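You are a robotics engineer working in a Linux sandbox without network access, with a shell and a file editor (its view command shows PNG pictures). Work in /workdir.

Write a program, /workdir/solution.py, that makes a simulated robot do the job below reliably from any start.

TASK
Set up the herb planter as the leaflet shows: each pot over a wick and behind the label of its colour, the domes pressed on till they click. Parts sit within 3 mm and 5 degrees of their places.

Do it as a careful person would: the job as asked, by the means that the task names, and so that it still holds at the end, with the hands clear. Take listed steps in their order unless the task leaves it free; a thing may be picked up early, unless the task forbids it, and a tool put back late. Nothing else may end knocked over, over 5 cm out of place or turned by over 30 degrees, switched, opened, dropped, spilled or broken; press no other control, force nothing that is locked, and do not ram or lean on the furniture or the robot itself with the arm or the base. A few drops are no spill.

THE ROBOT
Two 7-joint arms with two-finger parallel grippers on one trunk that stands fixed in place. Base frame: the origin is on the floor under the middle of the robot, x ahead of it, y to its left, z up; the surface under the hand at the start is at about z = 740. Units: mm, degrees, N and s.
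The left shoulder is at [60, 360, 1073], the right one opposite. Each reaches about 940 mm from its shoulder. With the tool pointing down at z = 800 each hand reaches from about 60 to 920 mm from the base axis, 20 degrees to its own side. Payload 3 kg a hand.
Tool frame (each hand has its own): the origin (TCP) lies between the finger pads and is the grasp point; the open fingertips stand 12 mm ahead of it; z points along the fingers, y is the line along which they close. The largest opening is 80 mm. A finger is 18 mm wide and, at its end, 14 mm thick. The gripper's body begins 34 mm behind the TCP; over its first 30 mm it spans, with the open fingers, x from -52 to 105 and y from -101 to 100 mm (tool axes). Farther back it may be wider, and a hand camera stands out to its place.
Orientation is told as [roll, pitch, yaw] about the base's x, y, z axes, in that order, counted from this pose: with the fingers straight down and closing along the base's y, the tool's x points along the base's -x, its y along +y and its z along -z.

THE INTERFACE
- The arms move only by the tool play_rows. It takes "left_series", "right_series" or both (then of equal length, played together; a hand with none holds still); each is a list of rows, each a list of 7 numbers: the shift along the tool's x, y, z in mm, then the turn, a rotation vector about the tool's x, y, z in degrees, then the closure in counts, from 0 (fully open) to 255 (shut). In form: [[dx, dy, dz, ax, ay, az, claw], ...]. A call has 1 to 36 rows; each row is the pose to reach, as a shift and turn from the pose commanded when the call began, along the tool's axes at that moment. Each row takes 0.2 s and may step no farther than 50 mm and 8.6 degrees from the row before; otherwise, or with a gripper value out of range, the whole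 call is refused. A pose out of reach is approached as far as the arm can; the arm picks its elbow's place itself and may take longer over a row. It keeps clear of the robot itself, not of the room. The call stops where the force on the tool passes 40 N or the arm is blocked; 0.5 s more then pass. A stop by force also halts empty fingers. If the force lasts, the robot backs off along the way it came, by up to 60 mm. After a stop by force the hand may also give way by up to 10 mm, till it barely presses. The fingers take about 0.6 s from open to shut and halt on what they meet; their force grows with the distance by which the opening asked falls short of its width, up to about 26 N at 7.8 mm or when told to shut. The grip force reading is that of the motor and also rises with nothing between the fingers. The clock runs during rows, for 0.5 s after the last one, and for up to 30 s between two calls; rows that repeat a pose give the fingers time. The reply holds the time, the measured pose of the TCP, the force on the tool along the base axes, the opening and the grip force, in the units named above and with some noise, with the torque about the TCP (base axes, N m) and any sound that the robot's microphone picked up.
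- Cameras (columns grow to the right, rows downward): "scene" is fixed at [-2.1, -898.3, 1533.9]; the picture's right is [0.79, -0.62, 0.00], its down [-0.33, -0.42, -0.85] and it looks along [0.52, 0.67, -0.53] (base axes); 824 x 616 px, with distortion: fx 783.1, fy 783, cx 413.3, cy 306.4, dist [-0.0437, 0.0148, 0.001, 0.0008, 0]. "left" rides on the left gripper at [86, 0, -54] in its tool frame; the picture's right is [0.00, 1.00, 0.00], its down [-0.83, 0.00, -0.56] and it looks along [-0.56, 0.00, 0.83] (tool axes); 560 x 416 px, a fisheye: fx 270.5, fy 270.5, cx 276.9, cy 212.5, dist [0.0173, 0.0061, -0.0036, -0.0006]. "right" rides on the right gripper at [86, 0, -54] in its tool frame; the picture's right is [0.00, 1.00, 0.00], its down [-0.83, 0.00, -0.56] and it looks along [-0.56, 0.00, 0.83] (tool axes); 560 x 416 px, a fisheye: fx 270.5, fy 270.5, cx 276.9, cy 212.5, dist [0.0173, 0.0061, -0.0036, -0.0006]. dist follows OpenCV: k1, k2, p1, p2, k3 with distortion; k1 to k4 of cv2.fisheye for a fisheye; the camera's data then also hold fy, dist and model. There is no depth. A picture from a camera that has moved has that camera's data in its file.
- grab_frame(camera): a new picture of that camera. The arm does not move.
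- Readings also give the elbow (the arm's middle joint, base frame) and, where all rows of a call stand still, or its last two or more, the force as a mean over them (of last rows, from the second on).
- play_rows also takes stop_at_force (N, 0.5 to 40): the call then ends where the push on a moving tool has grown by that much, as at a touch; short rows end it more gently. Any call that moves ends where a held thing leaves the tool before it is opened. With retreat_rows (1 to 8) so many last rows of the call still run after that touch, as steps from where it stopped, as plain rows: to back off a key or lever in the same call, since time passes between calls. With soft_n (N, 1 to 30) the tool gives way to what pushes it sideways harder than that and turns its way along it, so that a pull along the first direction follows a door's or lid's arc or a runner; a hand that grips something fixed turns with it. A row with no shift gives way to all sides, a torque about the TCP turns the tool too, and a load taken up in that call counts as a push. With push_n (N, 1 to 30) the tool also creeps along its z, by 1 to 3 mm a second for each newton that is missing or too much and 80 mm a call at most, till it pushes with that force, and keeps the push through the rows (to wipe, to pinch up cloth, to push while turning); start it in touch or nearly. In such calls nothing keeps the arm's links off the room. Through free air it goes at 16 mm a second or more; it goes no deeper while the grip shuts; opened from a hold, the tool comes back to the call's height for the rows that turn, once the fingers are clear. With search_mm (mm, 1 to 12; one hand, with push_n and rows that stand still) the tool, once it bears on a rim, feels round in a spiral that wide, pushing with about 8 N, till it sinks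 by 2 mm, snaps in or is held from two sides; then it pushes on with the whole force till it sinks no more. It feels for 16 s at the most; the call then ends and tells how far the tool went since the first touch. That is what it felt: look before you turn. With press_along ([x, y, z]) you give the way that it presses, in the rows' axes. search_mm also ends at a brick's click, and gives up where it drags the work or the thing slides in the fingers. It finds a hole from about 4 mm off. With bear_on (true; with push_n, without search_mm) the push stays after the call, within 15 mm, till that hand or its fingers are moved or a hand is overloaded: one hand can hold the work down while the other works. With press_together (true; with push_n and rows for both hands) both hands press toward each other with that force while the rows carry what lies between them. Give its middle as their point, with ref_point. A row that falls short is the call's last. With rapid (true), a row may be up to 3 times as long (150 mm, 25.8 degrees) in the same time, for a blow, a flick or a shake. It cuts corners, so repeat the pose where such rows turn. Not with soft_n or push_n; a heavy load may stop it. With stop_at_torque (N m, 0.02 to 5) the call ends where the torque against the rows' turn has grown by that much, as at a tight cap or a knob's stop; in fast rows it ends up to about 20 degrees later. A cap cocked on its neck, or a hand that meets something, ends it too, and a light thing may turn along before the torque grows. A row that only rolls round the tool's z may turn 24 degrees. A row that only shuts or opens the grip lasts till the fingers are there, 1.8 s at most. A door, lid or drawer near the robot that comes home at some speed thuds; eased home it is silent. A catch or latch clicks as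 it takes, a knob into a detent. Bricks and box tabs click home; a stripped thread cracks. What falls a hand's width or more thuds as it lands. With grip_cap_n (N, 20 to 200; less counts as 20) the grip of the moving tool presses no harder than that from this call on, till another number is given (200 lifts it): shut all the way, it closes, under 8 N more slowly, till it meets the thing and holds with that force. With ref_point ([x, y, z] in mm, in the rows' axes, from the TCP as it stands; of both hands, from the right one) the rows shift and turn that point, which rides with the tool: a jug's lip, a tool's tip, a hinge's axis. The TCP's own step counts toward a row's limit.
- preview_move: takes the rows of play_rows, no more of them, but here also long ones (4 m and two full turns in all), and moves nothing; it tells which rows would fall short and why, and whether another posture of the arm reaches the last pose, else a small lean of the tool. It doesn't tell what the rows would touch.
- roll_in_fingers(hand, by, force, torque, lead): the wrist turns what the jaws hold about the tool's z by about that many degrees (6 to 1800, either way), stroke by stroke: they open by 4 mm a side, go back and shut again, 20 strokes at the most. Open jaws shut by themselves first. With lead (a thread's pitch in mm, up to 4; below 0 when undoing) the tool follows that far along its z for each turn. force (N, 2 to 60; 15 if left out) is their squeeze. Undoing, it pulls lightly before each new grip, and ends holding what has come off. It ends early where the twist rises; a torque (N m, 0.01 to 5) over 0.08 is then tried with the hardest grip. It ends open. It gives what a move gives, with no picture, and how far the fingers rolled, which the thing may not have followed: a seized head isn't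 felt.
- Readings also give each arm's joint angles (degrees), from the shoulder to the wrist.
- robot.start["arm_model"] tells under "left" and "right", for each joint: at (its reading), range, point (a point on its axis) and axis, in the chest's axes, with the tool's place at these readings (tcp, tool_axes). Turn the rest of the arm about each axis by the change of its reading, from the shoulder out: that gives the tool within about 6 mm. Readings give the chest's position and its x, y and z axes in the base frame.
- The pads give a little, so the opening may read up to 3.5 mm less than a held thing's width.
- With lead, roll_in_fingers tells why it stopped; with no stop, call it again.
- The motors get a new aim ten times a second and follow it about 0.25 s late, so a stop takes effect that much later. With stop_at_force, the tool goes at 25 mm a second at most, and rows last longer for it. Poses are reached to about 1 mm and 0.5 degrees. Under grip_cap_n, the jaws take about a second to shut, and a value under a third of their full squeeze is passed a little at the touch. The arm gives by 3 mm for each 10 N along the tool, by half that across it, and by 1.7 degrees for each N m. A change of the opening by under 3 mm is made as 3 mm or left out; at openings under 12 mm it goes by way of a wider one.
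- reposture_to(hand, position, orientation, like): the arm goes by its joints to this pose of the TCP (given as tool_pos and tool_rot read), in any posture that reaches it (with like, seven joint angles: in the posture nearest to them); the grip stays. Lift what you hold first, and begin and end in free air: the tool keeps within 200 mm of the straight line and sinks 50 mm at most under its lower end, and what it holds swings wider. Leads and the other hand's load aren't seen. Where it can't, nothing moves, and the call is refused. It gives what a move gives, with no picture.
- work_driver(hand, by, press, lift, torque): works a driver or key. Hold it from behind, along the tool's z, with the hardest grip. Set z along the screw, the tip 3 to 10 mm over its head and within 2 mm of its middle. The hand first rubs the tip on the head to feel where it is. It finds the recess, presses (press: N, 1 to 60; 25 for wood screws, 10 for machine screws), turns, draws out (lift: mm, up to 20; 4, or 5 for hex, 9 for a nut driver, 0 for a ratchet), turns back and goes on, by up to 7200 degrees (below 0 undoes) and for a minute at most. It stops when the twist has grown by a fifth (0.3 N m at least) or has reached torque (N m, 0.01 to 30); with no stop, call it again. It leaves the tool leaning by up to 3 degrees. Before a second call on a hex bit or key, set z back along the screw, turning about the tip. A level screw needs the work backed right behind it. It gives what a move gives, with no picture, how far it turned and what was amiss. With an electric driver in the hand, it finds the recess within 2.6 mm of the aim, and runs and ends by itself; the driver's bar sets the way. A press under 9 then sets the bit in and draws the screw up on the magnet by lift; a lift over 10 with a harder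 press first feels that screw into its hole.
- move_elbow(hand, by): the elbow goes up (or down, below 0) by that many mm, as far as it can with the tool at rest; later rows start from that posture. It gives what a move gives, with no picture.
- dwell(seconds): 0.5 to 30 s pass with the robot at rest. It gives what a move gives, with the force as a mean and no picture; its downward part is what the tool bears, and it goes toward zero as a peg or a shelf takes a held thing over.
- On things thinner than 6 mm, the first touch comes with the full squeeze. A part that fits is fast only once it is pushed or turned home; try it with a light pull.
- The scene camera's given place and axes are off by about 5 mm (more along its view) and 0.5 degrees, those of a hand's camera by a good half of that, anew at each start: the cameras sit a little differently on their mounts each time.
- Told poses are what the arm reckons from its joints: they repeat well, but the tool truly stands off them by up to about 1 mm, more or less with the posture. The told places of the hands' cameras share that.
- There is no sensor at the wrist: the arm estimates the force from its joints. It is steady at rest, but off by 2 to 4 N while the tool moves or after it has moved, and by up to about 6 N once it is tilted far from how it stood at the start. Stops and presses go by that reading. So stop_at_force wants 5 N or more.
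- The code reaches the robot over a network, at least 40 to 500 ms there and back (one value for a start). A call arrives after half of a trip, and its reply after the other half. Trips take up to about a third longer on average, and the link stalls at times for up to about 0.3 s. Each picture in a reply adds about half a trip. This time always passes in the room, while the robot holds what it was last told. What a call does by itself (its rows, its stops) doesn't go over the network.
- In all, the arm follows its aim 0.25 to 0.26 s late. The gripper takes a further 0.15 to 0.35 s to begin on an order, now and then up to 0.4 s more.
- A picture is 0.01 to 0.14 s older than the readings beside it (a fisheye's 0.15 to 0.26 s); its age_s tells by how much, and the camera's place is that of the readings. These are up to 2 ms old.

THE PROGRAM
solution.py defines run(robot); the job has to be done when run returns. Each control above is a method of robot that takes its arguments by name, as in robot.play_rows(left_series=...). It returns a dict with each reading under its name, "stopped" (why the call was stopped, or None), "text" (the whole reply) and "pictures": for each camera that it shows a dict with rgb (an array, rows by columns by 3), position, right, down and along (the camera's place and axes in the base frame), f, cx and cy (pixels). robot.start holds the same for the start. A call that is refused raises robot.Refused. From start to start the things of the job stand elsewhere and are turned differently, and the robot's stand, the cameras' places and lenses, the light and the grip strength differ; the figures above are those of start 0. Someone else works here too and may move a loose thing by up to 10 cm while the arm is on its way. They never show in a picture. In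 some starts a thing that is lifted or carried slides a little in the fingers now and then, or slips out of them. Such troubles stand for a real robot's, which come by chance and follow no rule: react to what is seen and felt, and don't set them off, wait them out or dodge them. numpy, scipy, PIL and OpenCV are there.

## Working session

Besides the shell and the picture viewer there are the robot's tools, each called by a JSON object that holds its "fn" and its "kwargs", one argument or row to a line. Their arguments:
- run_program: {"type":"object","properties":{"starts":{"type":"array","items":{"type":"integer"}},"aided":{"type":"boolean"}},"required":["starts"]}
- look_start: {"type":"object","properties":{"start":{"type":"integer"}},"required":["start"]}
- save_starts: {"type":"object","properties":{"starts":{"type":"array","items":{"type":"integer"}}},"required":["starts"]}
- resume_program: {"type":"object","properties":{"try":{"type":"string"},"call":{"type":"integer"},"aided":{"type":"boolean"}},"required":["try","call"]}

Start 0 reads:
t: 0.0
left_tool_pos: [620.8, 211.3, 1063.6]
left_tool_rot: [0.0, 0.0, -0.1]
left_ft_force: [0.0, 0.0, 0.0]
left_ft_torque: [0.0, 0.0, 0.0]
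left_opening: 80.0
left_gripper_force: 0.0
left_joint angles: [9.9, 5.9, 5.1, 112.3, -0.6, 61.9, 15.2]
left_elbow: [171.1, 333.2, 1379.1]
right_tool_pos: [603.8, -312.5, 1072.0]
right_tool_rot: [0.0, 0.0, 0.0]
right_ft_force: [0.0, 0.0, 0.0]
right_ft_torque: [0.0, 0.0, 0.0]
right_opening: 80.0
right_gripper_force: 0.2
right_joint angles: [3.9, -0.3, 1.2, 118.7, 0.0, 61.6, 5.0]
right_elbow: [140.8, -353.1, 1389.0]
chest position: [-0.3, 0.0, 1073.1]
chest axes: [[1.0, -0.0004, 0.0], [0.0004, 1.0, 0.0], [0.0, 0.0, 1.0]]
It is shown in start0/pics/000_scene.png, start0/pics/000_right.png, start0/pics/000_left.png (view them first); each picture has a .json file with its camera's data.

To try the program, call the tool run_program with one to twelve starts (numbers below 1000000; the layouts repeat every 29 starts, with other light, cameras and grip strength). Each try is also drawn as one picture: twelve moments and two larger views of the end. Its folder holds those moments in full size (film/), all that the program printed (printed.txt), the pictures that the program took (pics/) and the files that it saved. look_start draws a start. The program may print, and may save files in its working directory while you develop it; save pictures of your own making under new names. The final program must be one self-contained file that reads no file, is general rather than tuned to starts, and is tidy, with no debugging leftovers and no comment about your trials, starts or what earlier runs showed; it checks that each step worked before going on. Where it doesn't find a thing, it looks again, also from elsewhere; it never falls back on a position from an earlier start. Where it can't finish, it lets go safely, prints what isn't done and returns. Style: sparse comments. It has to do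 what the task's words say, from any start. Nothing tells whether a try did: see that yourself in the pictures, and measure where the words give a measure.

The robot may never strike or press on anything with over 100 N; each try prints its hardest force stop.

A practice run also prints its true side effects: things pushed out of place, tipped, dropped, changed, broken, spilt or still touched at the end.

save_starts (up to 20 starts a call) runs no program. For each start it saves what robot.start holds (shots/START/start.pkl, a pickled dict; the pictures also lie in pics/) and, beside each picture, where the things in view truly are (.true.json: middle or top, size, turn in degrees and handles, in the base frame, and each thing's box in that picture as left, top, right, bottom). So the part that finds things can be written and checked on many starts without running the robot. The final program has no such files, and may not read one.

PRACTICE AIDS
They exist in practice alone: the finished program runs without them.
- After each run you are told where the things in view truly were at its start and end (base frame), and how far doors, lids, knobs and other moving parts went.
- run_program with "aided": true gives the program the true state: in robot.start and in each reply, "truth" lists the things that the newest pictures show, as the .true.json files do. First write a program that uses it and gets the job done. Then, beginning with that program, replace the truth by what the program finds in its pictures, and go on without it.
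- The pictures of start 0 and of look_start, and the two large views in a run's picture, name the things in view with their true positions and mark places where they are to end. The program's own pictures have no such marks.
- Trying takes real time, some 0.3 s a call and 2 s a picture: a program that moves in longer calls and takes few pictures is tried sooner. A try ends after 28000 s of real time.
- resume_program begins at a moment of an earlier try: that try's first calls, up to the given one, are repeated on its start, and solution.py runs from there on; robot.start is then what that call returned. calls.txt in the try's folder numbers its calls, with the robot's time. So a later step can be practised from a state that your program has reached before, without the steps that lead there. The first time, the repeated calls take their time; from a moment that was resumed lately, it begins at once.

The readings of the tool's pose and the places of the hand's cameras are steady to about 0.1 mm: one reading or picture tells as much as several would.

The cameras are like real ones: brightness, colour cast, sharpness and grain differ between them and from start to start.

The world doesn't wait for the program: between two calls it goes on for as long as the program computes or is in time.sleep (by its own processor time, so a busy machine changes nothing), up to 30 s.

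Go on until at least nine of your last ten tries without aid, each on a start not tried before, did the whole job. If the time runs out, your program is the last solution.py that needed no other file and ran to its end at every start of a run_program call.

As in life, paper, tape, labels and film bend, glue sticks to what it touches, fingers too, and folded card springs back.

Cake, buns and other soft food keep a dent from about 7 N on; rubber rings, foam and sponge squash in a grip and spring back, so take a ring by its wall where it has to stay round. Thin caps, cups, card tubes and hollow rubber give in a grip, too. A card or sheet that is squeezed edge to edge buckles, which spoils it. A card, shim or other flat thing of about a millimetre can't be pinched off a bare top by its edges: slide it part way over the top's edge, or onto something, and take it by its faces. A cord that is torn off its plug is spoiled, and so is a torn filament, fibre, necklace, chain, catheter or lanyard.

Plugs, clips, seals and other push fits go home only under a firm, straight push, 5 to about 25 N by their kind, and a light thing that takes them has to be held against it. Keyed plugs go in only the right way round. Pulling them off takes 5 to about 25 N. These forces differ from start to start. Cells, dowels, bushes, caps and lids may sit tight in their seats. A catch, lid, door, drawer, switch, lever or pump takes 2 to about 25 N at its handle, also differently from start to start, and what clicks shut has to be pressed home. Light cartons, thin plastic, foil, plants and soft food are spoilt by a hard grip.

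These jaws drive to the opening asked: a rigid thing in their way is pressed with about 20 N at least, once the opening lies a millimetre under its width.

```bash
cd /workdir; ls -laR . | head -50; cat start0/pics/*.json; nproc; free -g; python3 -c "import cv2, scipy, numpy; print(cv2.__version__, scipy.__version__, numpy.__version__)"
```

```text
.:
total 16
drwxr-xr-x  4 agent agent 4096 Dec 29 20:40 .
drwxr-xr-x 22 root  root  4096 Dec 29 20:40 ..
drwxr-xr-x  2 agent agent 4096 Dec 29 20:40 pics
drwxr-xr-x  3 agent agent 4096 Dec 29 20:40 start0

./pics:
total 8
drwxr-xr-x 2 agent agent 4096 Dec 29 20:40 .
drwxr-xr-x 4 agent agent 4096 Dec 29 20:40 ..

./start0:
total 12
drwxr-xr-x 3 agent agent 4096 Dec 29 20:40 .
drwxr-xr-x 4 agent agent 4096 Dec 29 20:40 ..
drwxr-xr-x 2 agent agent 4096 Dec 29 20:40 pics

./start0/pics:
total 1560
drwxr-xr-x 2 agent agent   4096 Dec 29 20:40 .
drwxr-xr-x 3 agent agent   4096 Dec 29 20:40 ..
-rw-r--r-- 1 agent agent    272 Jan  1  1970 000_left.json
-rw-r--r-- 1 agent agent 410456 Jan  1  1970 000_left.png
-rw-r--r-- 1 agent agent    273 Jan  1  1970 000_right.json
-rw-r--r-- 1 agent agent 306982 Jan  1  1970 000_right.png
-rw-r--r-- 1 agent agent    273 Jan  1  1970 000_scene.json
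-rw-r--r-- 1 agent agent 853592 Jan  1  1970 000_scene.png
{"position": [534.1, 211.4, 1118.8], "right": [0.0013, 1.0, -0.0005], "down": [0.8272, -0.0007, 0.5618], "along": [0.5618, -0.0012, -0.8272], "f": 270.5, "cx": 276.9, "cy": 212.5, "fy": 270.5, "dist": [0.0173, 0.0061, -0.0036, -0.0006], "model": "fisheye", "age_s": 0.183}{"position": [517.0, -312.3, 1126.7], "right": [-0.0004, 1.0, -0.0006], "down": [0.8272, 0.0006, 0.5618], "along": [0.5618, -0.0002, -0.8272], "f": 270.5, "cx": 276.9, "cy": 212.5, "fy": 270.5, "dist": [0.0173, 0.0061, -0.0036, -0.0006], "model": "fisheye", "age_s": 0.196}{"position": [-2.1, -898.3, 1533.9], "right": [0.7853, -0.6191, 0.0], "down": [-0.3286, -0.4168, -0.8475], "along": [0.5247, 0.6655, -0.5308], "f": 783.1, "cx": 413.3, "cy": 306.4, "fy": 783.0, "dist": [-0.0437, 0.0148, 0.001, 0.0008, 0], "model": "radial", "age_s": 0.072}2
               total        used        free      shared  buff/cache   available
Mem:               3           0           3           0           0           3
Swap:              0           0           0
4.12.0 1.16.1 2.3.5
```

View /workdir/start0/pics/000_scene.png

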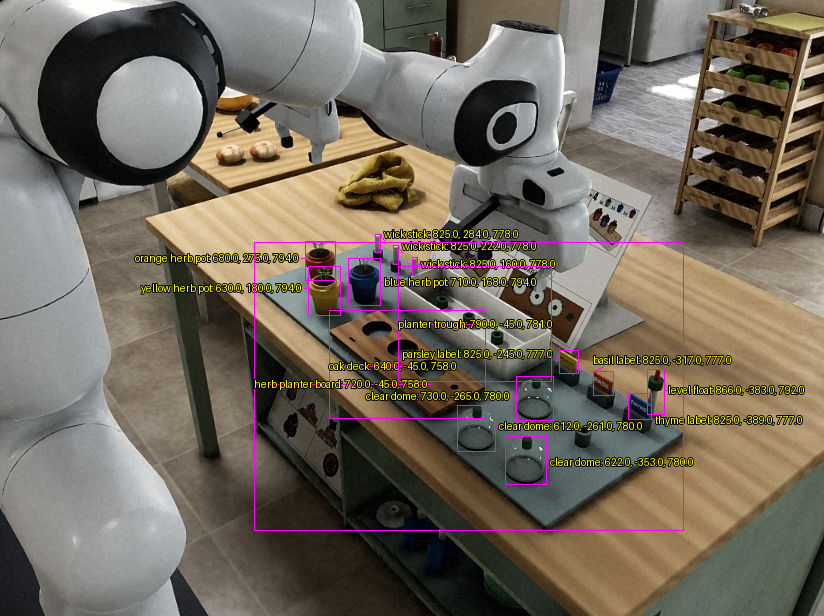

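View /workdir/start0/pics/000_right.png

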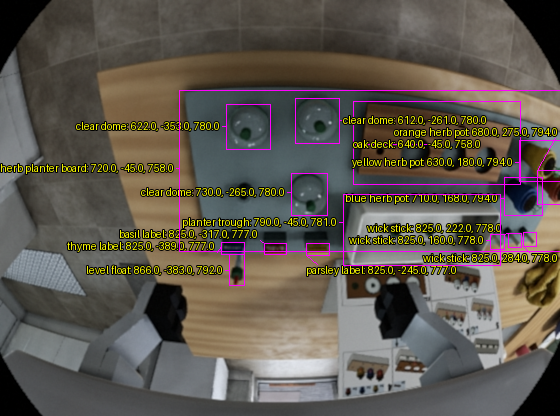

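View /workdir/start0/pics/000_left.png

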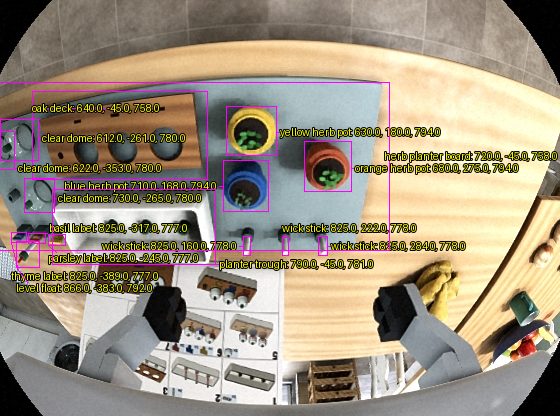

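{"fn": "save_starts", "kwargs": {
  "starts": [0,1,2,3,4,5,6,7,8,9,10,11,12,13,14,15,16,17,18,19]
}}

```text
shots/0: start.pkl, pics/000_scene.true.json, pics/000_right.true.json, pics/000_left.true.json
shots/1: start.pkl, pics/000_scene.true.json, pics/000_right.true.json, pics/000_left.true.json
shots/2: start.pkl, pics/000_scene.true.json, pics/000_right.true.json, pics/000_left.true.json
shots/3: start.pkl, pics/000_scene.true.json, pics/000_right.true.json, pics/000_left.true.json
shots/4: start.pkl, pics/000_scene.true.json, pics/000_right.true.json, pics/000_left.true.json
shots/5: start.pkl, pics/000_scene.true.json, pics/000_right.true.json, pics/000_left.true.json
shots/6: start.pkl, pics/000_scene.true.json, pics/000_right.true.json, pics/000_left.true.json
shots/7: start.pkl, pics/000_scene.true.json, pics/000_right.true.json, pics/000_left.true.json
shots/8: start.pkl, pics/000_scene.true.json, pics/000_right.true.json, pics/000_left.true.json
shots/9: start.pkl, pics/000_scene.true.json, pics/000_right.true.json, pics/000_left.true.json
shots/10: start.pkl, pics/000_scene.true.json, pics/000_right.true.json, pics/000_left.true.json
shots/11: start.pkl, pics/000_scene.true.json, pics/000_right.true.json, pics/000_left.true.json
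shots/12: start.pkl, pics/000_scene.true.json, pics/000_right.true.json, pics/000_left.true.json
shots/13: start.pkl, pics/000_scene.true.json, pics/000_right.true.json, pics/000_left.true.json
shots/14: start.pkl, pics/000_scene.true.json, pics/000_right.true.json, pics/000_left.true.json
shots/15: start.pkl, pics/000_scene.true.json, pics/000_right.true.json, pics/000_left.true.json
shots/16: start.pkl, pics/000_scene.true.json, pics/000_right.true.json, pics/000_left.true.json
shots/17: start.pkl, pics/000_scene.true.json, pics/000_right.true.json, pics/000_left.true.json
shots/18: start.pkl, pics/000_scene.true.json, pics/000_right.true.json, pics/000_left.true.json
shots/19: start.pkl, pics/000_scene.true.json, pics/000_right.true.json, pics/000_left.true.json
```

{"fn": "save_starts", "kwargs": {
  "starts": [20,21,22,23,24,25,26,27,28]
}}

```text
shots/20: start.pkl, pics/000_scene.true.json, pics/000_right.true.json, pics/000_left.true.json
shots/21: start.pkl, pics/000_scene.true.json, pics/000_right.true.json, pics/000_left.true.json
shots/22: start.pkl, pics/000_scene.true.json, pics/000_right.true.json, pics/000_left.true.json
shots/23: start.pkl, pics/000_scene.true.json, pics/000_right.true.json, pics/000_left.true.json
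shots/24: start.pkl, pics/000_scene.true.json, pics/000_right.true.json, pics/000_left.true.json
shots/25: start.pkl, pics/000_scene.true.json, pics/000_right.true.json, pics/000_left.true.json
shots/26: start.pkl, pics/000_scene.true.json, pics/000_right.true.json, pics/000_left.true.json
shots/27: start.pkl, pics/000_scene.true.json, pics/000_right.true.json, pics/000_left.true.json
shots/28: start.pkl, pics/000_scene.true.json, pics/000_right.true.json, pics/000_left.true.json
```

```bash
cd /workdir; ls -R shots/0; cat shots/0/pics/000_scene.true.json; echo; python3 -c "
import pickle
d=pickle.load(open('shots/0/start.pkl','rb'))
for k,v in d.items():
    if k=='pictures':
        for c,p in v.items(): print(c,{a:(b if a!='rgb' else b.shape) for a,b in p.items()})
    else: print(k,repr(v))
"
```

```text
shots/0:
pics
start.pkl

shots/0/pics:
000_left.json
000_left.png
000_left.true.json
000_right.json
000_right.png
000_right.true.json
000_scene.json
000_scene.png
000_scene.true.json
{"time_s": 0.0, "things": [{"name": "wick stick", "centre": [825.0, 160.0, 778.0], "size": [10.0, 10.0, 55.0], "yaw": -90.0, "tilt": 0, "foot_top_z": [751.0, 806.0], "box": [412, 257, 417, 275]}, {"name": "wick stick", "centre": [825.0, 222.0, 778.0], "size": [10.0, 10.0, 55.0], "yaw": -90.0, "tilt": 0, "foot_top_z": [751.0, 806.0], "box": [393, 245, 398, 264]}, {"name": "wick stick", "centre": [825.0, 284.0, 778.0], "size": [10.0, 10.0, 55.0], "yaw": -90.0, "tilt": 0, "foot_top_z": [751.0, 806.0], "box": [375, 234, 380, 252]}, {"name": "oak deck", "centre": [640.0, -45.0, 758.0], "size": [290.0, 110.0, 15.0], "yaw": -90.0, "tilt": 0, "foot_top_z": [751.0, 766.0], "box": [329, 310, 485, 418]}, {"name": "orange herb pot", "centre": [680.0, 275.0, 794.0], "size": [58.0, 58.0, 86.0], "yaw":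 -90.0, "tilt": 0, "foot_top_z": [751.0, 837.0], "box": [305, 241, 335, 280]}, {"name": "blue herb pot", "centre": [710.0, 168.0, 794.0], "size": [58.0, 58.0, 86.0], "yaw": -25.0, "tilt": 0, "foot_top_z": [751.0, 837.0], "box": [348, 258, 380, 305]}, {"name": "yellow herb pot", "centre": [630.0, 180.0, 794.0], "size": [58.0, 58.0, 86.0], "yaw": -90.0, "tilt": 0, "foot_top_z": [751.0, 837.0], "box": [308, 266, 340, 315]}, {"name": "basil label", "centre": [825.0, -317.0, 777.0], "size": [36.0, 4.0, 46.0], "yaw": -90.0, "tilt": 0, "foot_top_z": [754.0, 800.0], "box": [593, 371, 613, 395]}, {"name": "thyme label", "centre": [825.0, -389.0, 777.0], "size": [36.0, 4.0, 46.0], "yaw": -90.0, "tilt": 0, "foot_top_z": [754.0, 800.0], "box": [628, 393, 651, 419]}, {"name": "parsley label", "centre": [825.0, -245.0, 777.0], "size": [36.0, 4.0, 46.0], "yaw": -90.0, "tilt": 0, "foot_top_z": [754.0, 800.0], "box": [559, 350, 578, 373]}, {"name": "level float", "centre": [866.0, -383.0, 792.0], "size": [22.0, 22.0, 82.0], "yaw": 76.0, "tilt": 0, "foot_top_z": [751.0, 833.0], "box": [647, 369, 664, 414]}, {"name": "clear dome", "centre": [612.0, -261.0, 780.0], "size": [55.0, 55.0, 59.0], "yaw": 82.0, "tilt": 0, "foot_top_z": [751.0, 810.0], "box": [457, 405, 495, 451]}, {"name": "clear dome", "centre": [730.0, -265.0, 780.0], "size": [55.0, 55.0, 59.0], "yaw": -90.0, "tilt": 0, "foot_top_z": [751.0, 810.0], "box": [516, 376, 553, 420]}, {"name": "clear dome", "centre": [622.0, -353.0, 780.0], "size": [55.0, 55.0, 59.0], "yaw": 74.0, "tilt": 0, "foot_top_z": [751.0, 810.0], "box": [505, 436, 546, 484]}, {"name": "herb planter board", "centre": [720.0, -45.0, 758.0], "size": [800.0, 300.0, 36.0], "yaw": -90.0, "tilt": 0, "foot_top_z": [740.0, 776.0], "box": [254, 242, 683, 530]}, {"name":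 "planter trough", "centre": [790.0, -45.0, 781.0], "size": [290.0, 110.0, 60.0], "yaw": -90.0, "tilt": 0, "foot_top_z": [751.0, 811.0], "box": [398, 266, 551, 381]}]}
stopped None
text 't: 0.0\nleft_tool_pos: [620.8, 211.3, 1063.6]\nleft_tool_rot: [0.0, 0.0, -0.1]\nleft_ft_force: [0.0, 0.0, 0.0]\nleft_ft_torque: [0.0, 0.0, 0.0]\nleft_opening: 80.0\nleft_gripper_force: 0.0\nleft_joint angles: [9.9, 5.9, 5.1, 112.3, -0.6, 61.9, 15.2]\nleft_elbow: [171.1, 333.2, 1379.1]\nright_tool_pos: [603.8, -312.5, 1072.0]\nright_tool_rot: [0.0, 0.0, 0.0]\nright_ft_force: [0.0, 0.0, 0.0]\nright_ft_torque: [0.0, 0.0, 0.0]\nright_opening: 80.0\nright_gripper_force: 0.2\nright_joint angles: [3.9, -0.3, 1.2, 118.7, 0.0, 61.6, 5.0]\nright_elbow: [140.8, -353.1, 1389.0]\nchest position: [-0.3, 0.0, 1073.1]\nchest axes: [[1.0, -0.0004, 0.0], [0.0004, 1.0, 0.0], [0.0, 0.0, 1.0]]'
t 0.0
left_tool_pos [620.8, 211.3, 1063.6]
left_tool_rot [0.0, 0.0, -0.1]
left_ft_force [0.0, 0.0, 0.0]
left_ft_torque [0.0, 0.0, 0.0]
left_opening 80.0
left_gripper_force 0.0
left_joint angles [9.9, 5.9, 5.1, 112.3, -0.6, 61.9, 15.2]
left_elbow [171.1, 333.2, 1379.1]
right_tool_pos [603.8, -312.5, 1072.0]
right_tool_rot [0.0, 0.0, 0.0]
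right_ft_force [0.0, 0.0, 0.0]
right_ft_torque [0.0, 0.0, 0.0]
right_opening 80.0
right_gripper_force 0.2
right_joint angles [3.9, -0.3, 1.2, 118.7, 0.0, 61.6, 5.0]
right_elbow [140.8, -353.1, 1389.0]
chest position [-0.3, 0.0, 1073.1]
chest axes [[1.0, -0.0004, 0.0], [0.0004, 1.0, 0.0], [0.0, 0.0, 1.0]]
scene {'position': array([  -2.1, -898.3, 1533.9]), 'right': array([ 0.7853, -0.6191,  0.    ]), 'down': array([-0.3286, -0.4168, -0.8475]), 'along': array([ 0.5247,  0.6655, -0.5308]), 'f': 783.1, 'cx': 413.3, 'cy': 306.4, 'fy': 783.0, 'dist': array([-0.0437,  0.0148,  0.001 ,  0.0008,  0.    ]), 'model': 'radial', 'age_s': 0.072, 'rgb': (616, 824, 3)}
right {'position': array([ 517. , -312.3, 1126.7]), 'right': array([-4.e-04,  1.e+00, -6.e-04]), 'down': array([8.272e-01, 6.000e-04, 5.618e-01]), 'along': array([ 5.618e-01, -2.000e-04, -8.272e-01]), 'f': 270.5, 'cx': 276.9, 'cy': 212.5, 'fy': 270.5, 'dist': array([ 0.0173,  0.0061, -0.0036, -0.0006]), 'model': 'fisheye', 'age_s': 0.196, 'rgb': (416, 560, 3)}
left {'position': array([ 534.1,  211.4, 1118.8]), 'right': array([ 1.3e-03,  1.0e+00, -5.0e-04]), 'down': array([ 8.272e-01, -7.000e-04,  5.618e-01]), 'along': array([ 0.5618, -0.0012, -0.8272]), 'f': 270.5, 'cx': 276.9, 'cy': 212.5, 'fy': 270.5, 'dist': array([ 0.0173,  0.0061, -0.0036, -0.0006]), 'model': 'fisheye', 'age_s': 0.183, 'rgb': (416, 560, 3)}
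arm_model {'left': {'at': [9.95, 5.89, 5.06, 112.26, -0.58, 61.85, 15.21], 'range': [[-164.0, 164.0], [-99.0, 99.0], [-164.0, 164.0], [6.0, 174.0], [-164.0, 164.0], [-33.0, 179.0], [-209.0, 119.0]], 'point': [[60.0, 360.0, 0.0], [60.0, 360.0, 0.0], [92.0, 354.4, 314.3], [171.2, 333.1, 305.9], [535.7, 234.5, 197.6], [535.7, 234.5, 197.6], [620.6, 211.3, 90.6]], 'axis': [[0.0, 0.0, -1.0], [0.1728, 0.985, 0.0], [-0.1011, 0.0177, -0.9947], [0.2586, 0.966, -0.0091], [-0.8507, 0.2321, 0.4715], [0.2632, 0.9648, -0.0002], [-0.0002, 0.0002, 1.0]], 'slides': [False, False, False, False, False, False, False], 'tcp': [620.6, 211.3, -9.4], 'tool_axes': [[-1.0, 0.0008, -0.0002], [0.0008, 1.0, -0.0002], [0.0002, -0.0002, -1.0]]}, 'right': {'at': [3.85, -0.26, 1.16, 118.7, -0.01, 61.58, 4.97], 'range': [[-164.0, 164.0], [-99.0, 99.0], [-164.0, 164.0], [6.0, 174.0], [-164.0, 164.0], [-33.0, 179.0], [-209.0, 119.0]], 'point': [[60.0, -360.0, 0.0], [60.0, -360.0, 0.0], [58.6, -360.1, 316.0], [140.8, -352.9, 316.4], [516.3, -320.0, 206.0], [516.3, -320.0, 206.0], [603.9, -312.3, 99.0]], 'axis': [[0.0, 0.0, 1.0], [-0.0672, 0.9977, 0.0], [-0.0045, -0.0003, 1.0], [-0.0874, 0.9962, -0.0001], [0.8759, 0.0768, -0.4763], [-0.0874, 0.9962, -0.0002], [-0.0004, -0.0002, -1.0]], 'slides': [False, False, False, False, False, False, False], 'tcp': [603.9, -312.3, -1.0], 'tool_axes': [[-1.0, -0.0008, 0.0004], [-0.0008, 1.0, -0.0002], [-0.0004, -0.0002, -1.0]]}}
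```

```bash
cd /workdir; python3 -c "
import json,pickle
for s in range(29):
    d=pickle.load(open(f'shots/{s}/start.pkl','rb'))
    th={}
    for c in ['scene','left','right']:
        for t in json.load(open(f'shots/{s}/pics/000_{c}.true.json'))['things']:
            th[(t['name'],tuple(t['centre']))]=t
    print('START',s,d['left_tool_pos'],d['left_tool_rot'],d['right_tool_pos'],d['right_tool_rot'],d['chest position'],d['pictures']['scene']['position'])
    if s<8:
      for k,t in sorted(th.items()): print('   ',t['name'],t['centre'],t['size'],t['yaw'],t['tilt'],{a:b for a,b in t.items() if a not in ('name','centre','size','yaw','tilt','box','foot_top_z')})
    else:
      for k,t in sorted(th.items()):
        if 'board' in k[0] or 'trough' in k[0]: print('   ',t['name'],t['centre'],t['size'],t['yaw'])
"
python3 -c "
import cv2
im=cv2.imread('/workdir/shots/0/pics/000_scene.png')
cv2.imwrite('/workdir/pics/a.png',cv2.resize(im[160:540,240:700],None,fx=3,fy=3,interpolation=cv2.INTER_CUBIC))
"
```

```text
START 0 [620.8, 211.3, 1063.6] [0.0, 0.0, -0.1] [603.8, -312.5, 1072.0] [0.0, 0.0, 0.0] [-0.3, 0.0, 1073.1] [  -2.1 -898.3 1533.9]
    basil label [825.0, -317.0, 777.0] [36.0, 4.0, 46.0] -90.0 0 {}
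    blue herb pot [710.0, 168.0, 794.0] [58.0, 58.0, 86.0] -25.0 0 {}
    clear dome [612.0, -261.0, 780.0] [55.0, 55.0, 59.0] 82.0 0 {}
    clear dome [622.0, -353.0, 780.0] [55.0, 55.0, 59.0] 74.0 0 {}
    clear dome [730.0, -265.0, 780.0] [55.0, 55.0, 59.0] -90.0 0 {}
    herb planter board [720.0, -45.0, 758.0] [800.0, 300.0, 36.0] -90.0 0 {}
    level float [866.0, -383.0, 792.0] [22.0, 22.0, 82.0] 76.0 0 {}
    oak deck [640.0, -45.0, 758.0] [290.0, 110.0, 15.0] -90.0 0 {}
    orange herb pot [680.0, 275.0, 794.0] [58.0, 58.0, 86.0] -90.0 0 {}
    parsley label [825.0, -245.0, 777.0] [36.0, 4.0, 46.0] -90.0 0 {}
    planter trough [790.0, -45.0, 781.0] [290.0, 110.0, 60.0] -90.0 0 {}
    thyme label [825.0, -389.0, 777.0] [36.0, 4.0, 46.0] -90.0 0 {}
    wick stick [825.0, 160.0, 778.0] [10.0, 10.0, 55.0] -90.0 0 {}
    wick stick [825.0, 222.0, 778.0] [10.0, 10.0, 55.0] -90.0 0 {}
    wick stick [825.0, 284.0, 778.0] [10.0, 10.0, 55.0] -90.0 0 {}
    yellow herb pot [630.0, 180.0, 794.0] [58.0, 58.0, 86.0] -90.0 0 {}
START 1 [560.2, 298.0, 1003.8] [0.0, -0.1, -0.1] [615.8, -205.4, 1078.5] [0.1, 0.1, -0.1] [0.0, 0.1, 1073.1] [ 124.4  944.3 1566. ]
    basil label [775.0, -217.0, 777.0] [36.0, 4.0, 46.0] -90.0 0 {}
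    blue herb pot [680.0, 275.0, 794.0] [58.0, 58.0, 86.0] -90.0 0 {}
    clear dome [574.0, -150.0, 780.0] [55.0, 55.0, 59.0] 176.0 0 {}
    clear dome [580.0, -265.0, 780.0] [55.0, 55.0, 59.0] -90.0 0 {}
    clear dome [696.0, -175.0, 780.0] [55.0, 55.0, 59.0] 6.0 0 {}
    herb planter board [670.0, 55.0, 758.0] [800.0, 300.0, 36.0] -90.0 0 {}
    level float [559.0, -324.0, 792.0] [22.0, 22.0, 82.0] -93.0 0 {}
    oak deck [590.0, 55.0, 758.0] [290.0, 110.0, 15.0] -90.0 0 {}
    orange herb pot [630.0, 375.0, 794.0] [58.0, 58.0, 86.0] -90.0 0 {}
    parsley label [775.0, -145.0, 777.0] [36.0, 4.0, 46.0] -90.0 0 {}
    planter trough [740.0, 55.0, 781.0] [290.0, 110.0, 60.0] -90.0 0 {}
    thyme label [775.0, -289.0, 777.0] [36.0, 4.0, 46.0] -90.0 0 {}
    wick stick [775.0, 260.0, 778.0] [10.0, 10.0, 55.0] -90.0 0 {}
    wick stick [775.0, 322.0, 778.0] [10.0, 10.0, 55.0] -90.0 0 {}
    wick stick [775.0, 384.0, 778.0] [10.0, 10.0, 55.0] -90.0 0 {}
    yellow herb pot [580.0, 280.0, 794.0] [58.0, 58.0, 86.0] -90.0 0 {}
START 2 [553.4, 152.2, 1049.1] [0.0, 0.0, 0.0] [629.1, -285.4, 1075.4] [0.0, 0.0, 0.0] [0.1, 0.0, 1073.1] [ 318.8 -782.9 1427.8]
    basil label [825.0, -317.0, 777.0] [36.0, 4.0, 46.0] -90.0 0 {}
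    blue herb pot [730.0, 175.0, 794.0] [58.0, 58.0, 86.0] -90.0 0 {}
    clear dome [617.0, -275.0, 780.0] [55.0, 55.0, 59.0] -141.0 0 {}
    clear dome [645.0, -375.0, 780.0] [55.0, 55.0, 59.0] 41.0 0 {}
    clear dome [730.0, -265.0, 780.0] [55.0, 55.0, 59.0] -90.0 0 {}
    herb planter board [720.0, -45.0, 758.0] [800.0, 300.0, 36.0] -90.0 0 {}
    level float [601.0, -489.0, 750.0] [22.0, 22.0, 82.0] 46.0 84 {}
    oak deck [640.0, -45.0, 758.0] [290.0, 110.0, 15.0] -90.0 0 {}
    orange herb pot [680.0, 275.0, 794.0] [58.0, 58.0, 86.0] -90.0 0 {}
    parsley label [825.0, -245.0, 777.0] [36.0, 4.0, 46.0] -90.0 0 {}
    planter trough [790.0, -45.0, 781.0] [290.0, 110.0, 60.0] -90.0 0 {}
    thyme label [825.0, -389.0, 777.0] [36.0, 4.0, 46.0] -90.0 0 {}
    wick stick [825.0, 160.0, 778.0] [10.0, 10.0, 55.0] -90.0 0 {}
    wick stick [825.0, 222.0, 778.0] [10.0, 10.0, 55.0] -90.0 0 {}
    wick stick [825.0, 284.0, 778.0] [10.0, 10.0, 55.0] -90.0 0 {}
    yellow herb pot [630.0, 180.0, 794.0] [58.0, 58.0, 86.0] -90.0 0 {}
START 3 [558.6, 225.8, 1065.6] [0.0, 0.0, -0.1] [533.0, -180.9, 1062.4] [-0.2, 0.0, 0.0] [-0.1, -0.1, 1073.1] [  -62.  -1182.7  1848.4]
    basil label [725.0, -267.0, 777.0] [36.0, 4.0, 46.0] -90.0 0 {}
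    blue herb pot [630.0, 225.0, 794.0] [58.0, 58.0, 86.0] -90.0 0 {}
    clear dome [530.0, -215.0, 780.0] [55.0, 55.0, 59.0] -90.0 0 {}
    clear dome [546.0, -329.0, 780.0] [55.0, 55.0, 59.0] -80.0 0 {}
    clear dome [630.0, -215.0, 780.0] [55.0, 55.0, 59.0] -90.0 0 {}
    herb planter board [620.0, 5.0, 758.0] [800.0, 300.0, 36.0] -90.0 0 {}
    level float [617.0, -272.0, 792.0] [22.0, 22.0, 82.0] -117.0 0 {}
    oak deck [540.0, 5.0, 758.0] [290.0, 110.0, 15.0] -90.0 0 {}
    orange herb pot [580.0, 325.0, 794.0] [58.0, 58.0, 86.0] -90.0 0 {}
    parsley label [725.0, -195.0, 777.0] [36.0, 4.0, 46.0] -90.0 0 {}
    planter trough [690.0, 5.0, 781.0] [290.0, 110.0, 60.0] -90.0 0 {}
    thyme label [725.0, -339.0, 777.0] [36.0, 4.0, 46.0] -90.0 0 {}
    wick stick [725.0, 210.0, 778.0] [10.0, 10.0, 55.0] -90.0 0 {}
    wick stick [725.0, 272.0, 778.0] [10.0, 10.0, 55.0] -90.0 0 {}
    wick stick [725.0, 334.0, 778.0] [10.0, 10.0, 55.0] -90.0 0 {}
    yellow herb pot [530.0, 230.0, 794.0] [58.0, 58.0, 86.0] -90.0 0 {}
START 4 [508.2, 113.9, 1014.6] [0.0, 0.0, 0.1] [544.5, -365.5, 1106.5] [0.0, 0.1, 0.0] [0.1, 0.1, 1072.9] [  89.3  450.1 1928.4]
    basil label [725.0, -367.0, 777.0] [36.0, 4.0, 46.0] -90.0 0 {}
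    blue herb pot [630.0, 125.0, 794.0] [58.0, 58.0, 86.0] -90.0 0 {}
    clear dome [530.0, -415.0, 780.0] [55.0, 55.0, 59.0] -90.0 0 {}
    clear dome [530.0, -315.0, 780.0] [55.0, 55.0, 59.0] -90.0 0 {}
    clear dome [614.0, -298.0, 780.0] [55.0, 55.0, 59.0] 151.0 0 {}
    herb planter board [620.0, -95.0, 758.0] [800.0, 300.0, 36.0] -90.0 0 {}
    level float [691.0, -405.0, 792.0] [22.0, 22.0, 82.0] 21.0 0 {}
    oak deck [540.0, -95.0, 758.0] [290.0, 110.0, 15.0] -90.0 0 {}
    orange herb pot [568.0, 216.0, 794.0] [58.0, 58.0, 86.0] 14.0 0 {}
    parsley label [725.0, -295.0, 777.0] [36.0, 4.0, 46.0] -90.0 0 {}
    planter trough [690.0, -95.0, 781.0] [290.0, 110.0, 60.0] -90.0 0 {}
    thyme label [725.0, -439.0, 777.0] [36.0, 4.0, 46.0] -90.0 0 {}
    wick stick [725.0, 110.0, 778.0] [10.0, 10.0, 55.0] -90.0 0 {}
    wick stick [725.0, 172.0, 778.0] [10.0, 10.0, 55.0] -90.0 0 {}
    wick stick [725.0, 234.0, 778.0] [10.0, 10.0, 55.0] -90.0 0 {}
    yellow herb pot [530.0, 130.0, 794.0] [58.0, 58.0, 86.0] -90.0 0 {}
START 5 [485.9, 199.3, 1040.8] [0.0, 0.0, -0.1] [601.2, -276.5, 1069.6] [-0.1, 0.0, 0.0] [-0.0, -0.0, 1072.9] [ 129.3 -679.5 1352.1]
    basil label [675.0, -267.0, 777.0] [36.0, 4.0, 46.0] -90.0 0 {}
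    blue herb pot [580.0, 225.0, 794.0] [58.0, 58.0, 86.0] -90.0 0 {}
    clear dome [480.0, -315.0, 780.0] [55.0, 55.0, 59.0] -90.0 0 {}
    clear dome [480.0, -215.0, 780.0] [55.0, 55.0, 59.0] -90.0 0 {}
    clear dome [564.0, -198.0, 780.0] [55.0, 55.0, 59.0] 171.0 0 {}
    herb planter board [570.0, 5.0, 758.0] [800.0, 300.0, 36.0] -90.0 0 {}
    level float [726.0, -311.0, 781.0] [22.0, 22.0, 82.0] -178.0 0 {}
    oak deck [490.0, 5.0, 758.0] [290.0, 110.0, 15.0] -90.0 0 {}
    orange herb pot [530.0, 325.0, 794.0] [58.0, 58.0, 86.0] -90.0 0 {}
    parsley label [675.0, -195.0, 777.0] [36.0, 4.0, 46.0] -90.0 0 {}
    planter trough [640.0, 5.0, 781.0] [290.0, 110.0, 60.0] -90.0 0 {}
    thyme label [675.0, -339.0, 777.0] [36.0, 4.0, 46.0] -90.0 0 {}
    wick stick [675.0, 210.0, 778.0] [10.0, 10.0, 55.0] -90.0 0 {}
    wick stick [675.0, 272.0, 778.0] [10.0, 10.0, 55.0] -90.0 0 {}
    wick stick [675.0, 334.0, 778.0] [10.0, 10.0, 55.0] -90.0 0 {}
    yellow herb pot [480.0, 230.0, 794.0] [58.0, 58.0, 86.0] -90.0 0 {}
START 6 [502.3, 196.3, 1033.4] [0.0, 0.0, -0.1] [617.0, -328.2, 1101.4] [0.0, 0.0, 0.0] [-0.2, -0.0, 1073.0] [ 141.  -657.9 1426.5]
    basil label [675.0, -317.0, 777.0] [36.0, 4.0, 46.0] -90.0 0 {}
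    blue herb pot [580.0, 175.0, 794.0] [58.0, 58.0, 86.0] -90.0 0 {}
    clear dome [480.0, -365.0, 780.0] [55.0, 55.0, 59.0] -90.0 0 {}
    clear dome [480.0, -265.0, 780.0] [55.0, 55.0, 59.0] -90.0 0 {}
    clear dome [580.0, -265.0, 780.0] [55.0, 55.0, 59.0] -90.0 0 {}
    herb planter board [570.0, -45.0, 758.0] [800.0, 300.0, 36.0] -90.0 0 {}
    level float [762.0, -263.0, 750.0] [22.0, 22.0, 82.0] -96.0 84 {}
    oak deck [443.0, -74.0, 758.0] [290.0, 110.0, 15.0] -94.0 0 {}
    orange herb pot [530.0, 275.0, 794.0] [58.0, 58.0, 86.0] -90.0 0 {}
    parsley label [675.0, -245.0, 777.0] [36.0, 4.0, 46.0] -90.0 0 {}
    planter trough [640.0, -45.0, 781.0] [290.0, 110.0, 60.0] -90.0 0 {}
    thyme label [675.0, -389.0, 777.0] [36.0, 4.0, 46.0] -90.0 0 {}
    wick stick [675.0, 160.0, 778.0] [10.0, 10.0, 55.0] -90.0 0 {}
    wick stick [675.0, 222.0, 778.0] [10.0, 10.0, 55.0] -90.0 0 {}
    wick stick [675.0, 284.0, 778.0] [10.0, 10.0, 55.0] -90.0 0 {}
    yellow herb pot [480.0, 180.0, 794.0] [58.0, 58.0, 86.0] -90.0 0 {}
START 7 [548.2, 340.3, 1054.0] [0.0, 0.0, 0.0] [617.7, -178.9, 1056.7] [0.0, 0.0, 0.0] [0.2, 0.1, 1072.9] [ 223.1   49.5 1731.5]
    basil label [725.0, -217.0, 777.0] [36.0, 4.0, 46.0] -90.0 0 {}
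    blue herb pot [632.0, 291.0, 794.0] [58.0, 58.0, 86.0] 120.0 0 {}
    clear dome [530.0, -265.0, 780.0] [55.0, 55.0, 59.0] -90.0 0 {}
    clear dome [530.0, -165.0, 780.0] [55.0, 55.0, 59.0] -90.0 0 {}
    clear dome [630.0, -165.0, 780.0] [55.0, 55.0, 59.0] -90.0 0 {}
    herb planter board [620.0, 55.0, 758.0] [800.0, 300.0, 36.0] -90.0 0 {}
    level float [522.0, -323.0, 792.0] [22.0, 22.0, 82.0] -97.0 0 {}
    oak deck [540.0, 55.0, 758.0] [290.0, 110.0, 15.0] -90.0 0 {}
    orange herb pot [580.0, 375.0, 794.0] [58.0, 58.0, 86.0] -90.0 0 {}
    parsley label [725.0, -145.0, 777.0] [36.0, 4.0, 46.0] -90.0 0 {}
    planter trough [690.0, 55.0, 781.0] [290.0, 110.0, 60.0] -90.0 0 {}
    thyme label [725.0, -289.0, 777.0] [36.0, 4.0, 46.0] -90.0 0 {}
    wick stick [725.0, 260.0, 778.0] [10.0, 10.0, 55.0] -90.0 0 {}
    wick stick [725.0, 322.0, 778.0] [10.0, 10.0, 55.0] -90.0 0 {}
    wick stick [725.0, 384.0, 778.0] [10.0, 10.0, 55.0] -90.0 0 {}
    yellow herb pot [530.0, 280.0, 794.0] [58.0, 58.0, 86.0] -90.0 0 {}
START 8 [558.5, 246.7, 1039.1] [-0.1, -0.1, 0.2] [628.9, -292.3, 1059.7] [0.0, 0.0, 0.0] [-0.0, 0.1, 1072.9] [  66.6  940.7 2118.2]
    herb planter board [670.0, 5.0, 758.0] [800.0, 300.0, 36.0] -90.0
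    planter trough [740.0, 5.0, 781.0] [290.0, 110.0, 60.0] -90.0
START 9 [318.7, 690.8, 1005.1] [-0.1, 0.0, 0.1] [561.8, -178.7, 1086.7] [0.0, 0.0, -0.2] [0.0, -0.0, 1073.0] [ 219.6  796.  1667.7]
    herb planter board [620.0, 105.0, 758.0] [800.0, 300.0, 36.0] -90.0
    planter trough [690.0, 105.0, 781.0] [290.0, 110.0, 60.0] -90.0
START 10 [346.1, 667.2, 1002.2] [0.0, 0.0, 0.0] [601.7, -220.6, 1055.4] [0.0, -0.1, 0.0] [0.0, -0.0, 1073.1] [ 251.6  792.3 1657.4]
    herb planter board [720.0, 55.0, 758.0] [800.0, 300.0, 36.0] -90.0
    planter trough [790.0, 55.0, 781.0] [290.0, 110.0, 60.0] -90.0
START 11 [510.9, 167.4, 1027.2] [0.0, 0.1, 0.0] [420.4, -301.2, 1097.7] [0.1, 0.0, -0.1] [0.1, 0.0, 1072.9] [  42.6 -731.6 1389.2]
    herb planter board [520.0, -95.0, 758.0] [800.0, 300.0, 36.0] -90.0
    planter trough [590.0, -95.0, 781.0] [290.0, 110.0, 60.0] -90.0
START 12 [656.6, 143.6, 1024.2] [0.0, 0.0, 0.0] [531.3, -330.5, 1103.9] [0.0, -0.1, -0.1] [-0.2, -0.1, 1072.9] [-240.4 1533.  1977.5]
    herb planter board [670.0, -95.0, 758.0] [800.0, 300.0, 36.0] -90.0
    planter trough [740.0, -95.0, 781.0] [290.0, 110.0, 60.0] -90.0
START 13 [601.5, 242.4, 1010.3] [0.0, 0.1, 0.1] [470.8, -219.2, 1103.7] [0.0, -0.1, -0.1] [0.0, -0.0, 1073.1] [ 423.6 -656.2 1477.7]
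    herb planter board [720.0, 5.0, 758.0] [800.0, 300.0, 36.0] -90.0
    planter trough [790.0, 5.0, 781.0] [290.0, 110.0, 60.0] -90.0
START 14 [589.9, 284.5, 1098.0] [0.0, 0.0, 0.0] [644.4, -182.8, 1023.8] [0.0, 0.0, 0.0] [0.0, -0.1, 1073.1] [ 253.7 -658.1 1400.3]
    planter trough [590.0, 55.0, 781.0] [290.0, 110.0, 60.0] -90.0
START 15 [552.2, 255.9, 1055.1] [0.0, 0.0, 0.0] [539.3, -271.7, 1099.2] [0.0, 0.0, 0.1] [0.1, 0.0, 1073.1] [ 432.6 -168.8 1794.4]
    herb planter board [670.0, 5.0, 758.0] [800.0, 300.0, 36.0] -90.0
    planter trough [740.0, 5.0, 781.0] [290.0, 110.0, 60.0] -90.0
START 16 [480.3, 300.4, 1080.0] [0.1, 0.0, -0.2] [582.9, -170.4, 1035.7] [0.0, 0.0, 0.0] [0.0, -0.2, 1072.9] [ 124.2  707.3 1368.8]
    herb planter board [620.0, 105.0, 758.0] [800.0, 300.0, 36.0] -90.0
    planter trough [690.0, 105.0, 781.0] [290.0, 110.0, 60.0] -90.0
START 17 [558.7, 271.5, 1047.0] [0.0, 0.0, 0.0] [472.1, -206.4, 1104.4] [0.0, 0.1, -0.1] [0.1, -0.2, 1073.2] [ 190.9  754.9 1224.5]
    herb planter board [520.0, 5.0, 758.0] [800.0, 300.0, 36.0] -90.0
    planter trough [590.0, 5.0, 781.0] [290.0, 110.0, 60.0] -90.0
START 18 [542.3, 206.5, 1096.8] [0.0, 0.0, 0.0] [624.4, -224.8, 1060.7] [0.0, 0.0, 0.0] [0.0, -0.1, 1073.1] [  44.2  886.7 1624.5]
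    herb planter board [570.0, 5.0, 758.0] [800.0, 300.0, 36.0] -90.0
    planter trough [640.0, 5.0, 781.0] [290.0, 110.0, 60.0] -90.0
START 19 [641.1, 257.3, 1034.9] [0.0, 0.0, 0.0] [503.1, -271.3, 1000.8] [0.0, 0.0, -0.2] [0.0, -0.1, 1073.2] [ 166.5  571.8 1395.6]
    herb planter board [570.0, -45.0, 758.0] [800.0, 300.0, 36.0] -90.0
    planter trough [640.0, -45.0, 781.0] [290.0, 110.0, 60.0] -90.0
START 20 [556.1, 200.9, 1038.4] [0.0, 0.1, -0.1] [593.2, -345.9, 1082.6] [0.0, 0.0, -0.1] [0.0, 0.0, 1072.9] [ 389.6  -32.7 1764.3]
    herb planter board [670.0, -45.0, 758.0] [800.0, 300.0, 36.0] -90.0
    planter trough [740.0, -45.0, 781.0] [290.0, 110.0, 60.0] -90.0
START 21 [627.8, 147.0, 1043.4] [0.0, 0.0, 0.0] [491.7, -311.9, 1031.9] [0.0, 0.0, 0.0] [-0.0, -0.1, 1072.9] [ 482.8 -720.5 1536.5]
    herb planter board [670.0, -95.0, 758.0] [800.0, 300.0, 36.0] -90.0
    planter trough [740.0, -95.0, 781.0] [290.0, 110.0, 60.0] -90.0
START 22 [519.5, 318.2, 1017.0] [0.0, 0.0, -0.1] [495.4, -162.6, 1072.4] [0.0, 0.0, -0.1] [-0.1, -0.0, 1073.1] [ 130.3 -612.3 1379.6]
    herb planter board [520.0, 55.0, 758.0] [800.0, 300.0, 36.0] -90.0
    planter trough [590.0, 55.0, 781.0] [290.0, 110.0, 60.0] -90.0
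START 23 [534.4, 262.6, 1079.7] [0.0, 0.0, 0.0] [521.9, -211.8, 1011.5] [0.0, -0.1, 0.0] [0.0, 0.0, 1073.0] [  282.8 -1350.8  1816.4]
    herb planter board [620.0, 5.0, 758.0] [800.0, 300.0, 36.0] -90.0
    planter trough [690.0, 5.0, 781.0] [290.0, 110.0, 60.0] -90.0
START 24 [578.3, 269.4, 1026.5] [0.1, 0.0, 0.1] [584.1, -276.5, 1047.6] [0.0, 0.0, 0.0] [-0.1, -0.1, 1072.9] [ 100.1  624.9 1230.8]
    herb planter board [620.0, -45.0, 758.0] [800.0, 300.0, 36.0] -90.0
    planter trough [690.0, -45.0, 781.0] [290.0, 110.0, 60.0] -90.0
START 25 [494.4, 242.3, 1039.6] [0.1, 0.1, -0.3] [680.3, -140.4, 1022.3] [0.0, 0.0, 0.0] [-0.1, 0.1, 1073.0] [ 171.7 -814.1 1221.6]
    herb planter board [570.0, 55.0, 758.0] [800.0, 300.0, 36.0] -90.0
    planter trough [640.0, 55.0, 781.0] [290.0, 110.0, 60.0] -90.0
START 26 [630.0, 148.3, 1050.2] [0.0, 0.1, 0.0] [514.8, -272.2, 1019.6] [0.0, 0.1, 0.1] [0.1, 0.2, 1073.1] [  84.7  570.5 1377.4]
    herb planter board [570.0, -45.0, 758.0] [800.0, 300.0, 36.0] -90.0
    planter trough [640.0, -45.0, 781.0] [290.0, 110.0, 60.0] -90.0
START 27 [528.0, 204.3, 1062.5] [0.0, 0.0, -0.1] [577.6, -331.8, 1062.2] [0.0, 0.0, -0.1] [0.1, 0.1, 1072.9] [ 151.1 -628.6 1482.6]
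    herb planter board [570.0, -45.0, 758.0] [800.0, 300.0, 36.0] -90.0
    planter trough [640.0, -45.0, 781.0] [290.0, 110.0, 60.0] -90.0
START 28 [598.0, 247.8, 1109.1] [0.0, -0.1, 0.1] [577.4, -288.8, 1100.5] [0.0, 0.0, 0.0] [0.2, 0.1, 1073.0] [ 348.8  952.  1560.3]
    herb planter board [620.0, -45.0, 758.0] [800.0, 300.0, 36.0] -90.0
    planter trough [690.0, -45.0, 781.0] [290.0, 110.0, 60.0] -90.0
```

View /workdir/pics/a.png

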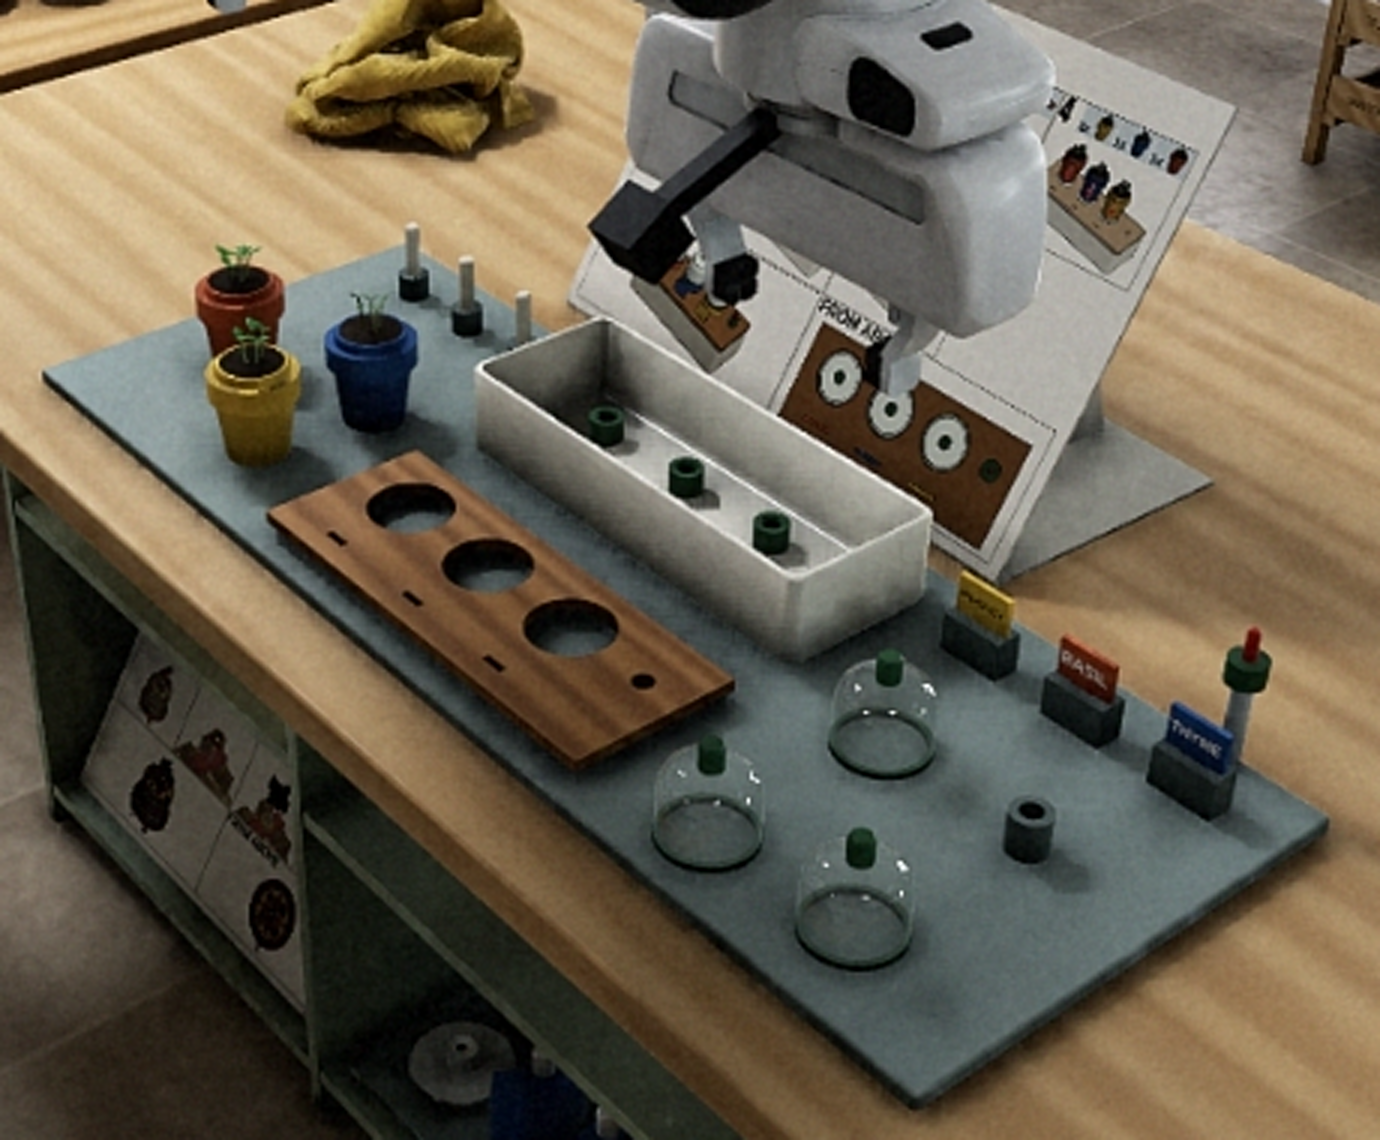

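```bash
cd /workdir; python3 -c "
import cv2,numpy as np
ims=[]
for s in range(29):
    im=cv2.imread(f'shots/{s}/pics/000_scene.png')
    im=cv2.resize(im,(412,308),interpolation=cv2.INTER_AREA)
    cv2.putText(im,str(s),(5,25),0,0.8,(0,255,255),2)
    ims.append(im)
ims+= [np.zeros_like(ims[0])]*3
for k in range(2):
    cv2.imwrite(f'pics/m{k}.png',np.vstack([np.hstack(ims[k*16+r*4:k*16+r*4+4]) for r in range(4)]))
"
```

```text
(no output)
```

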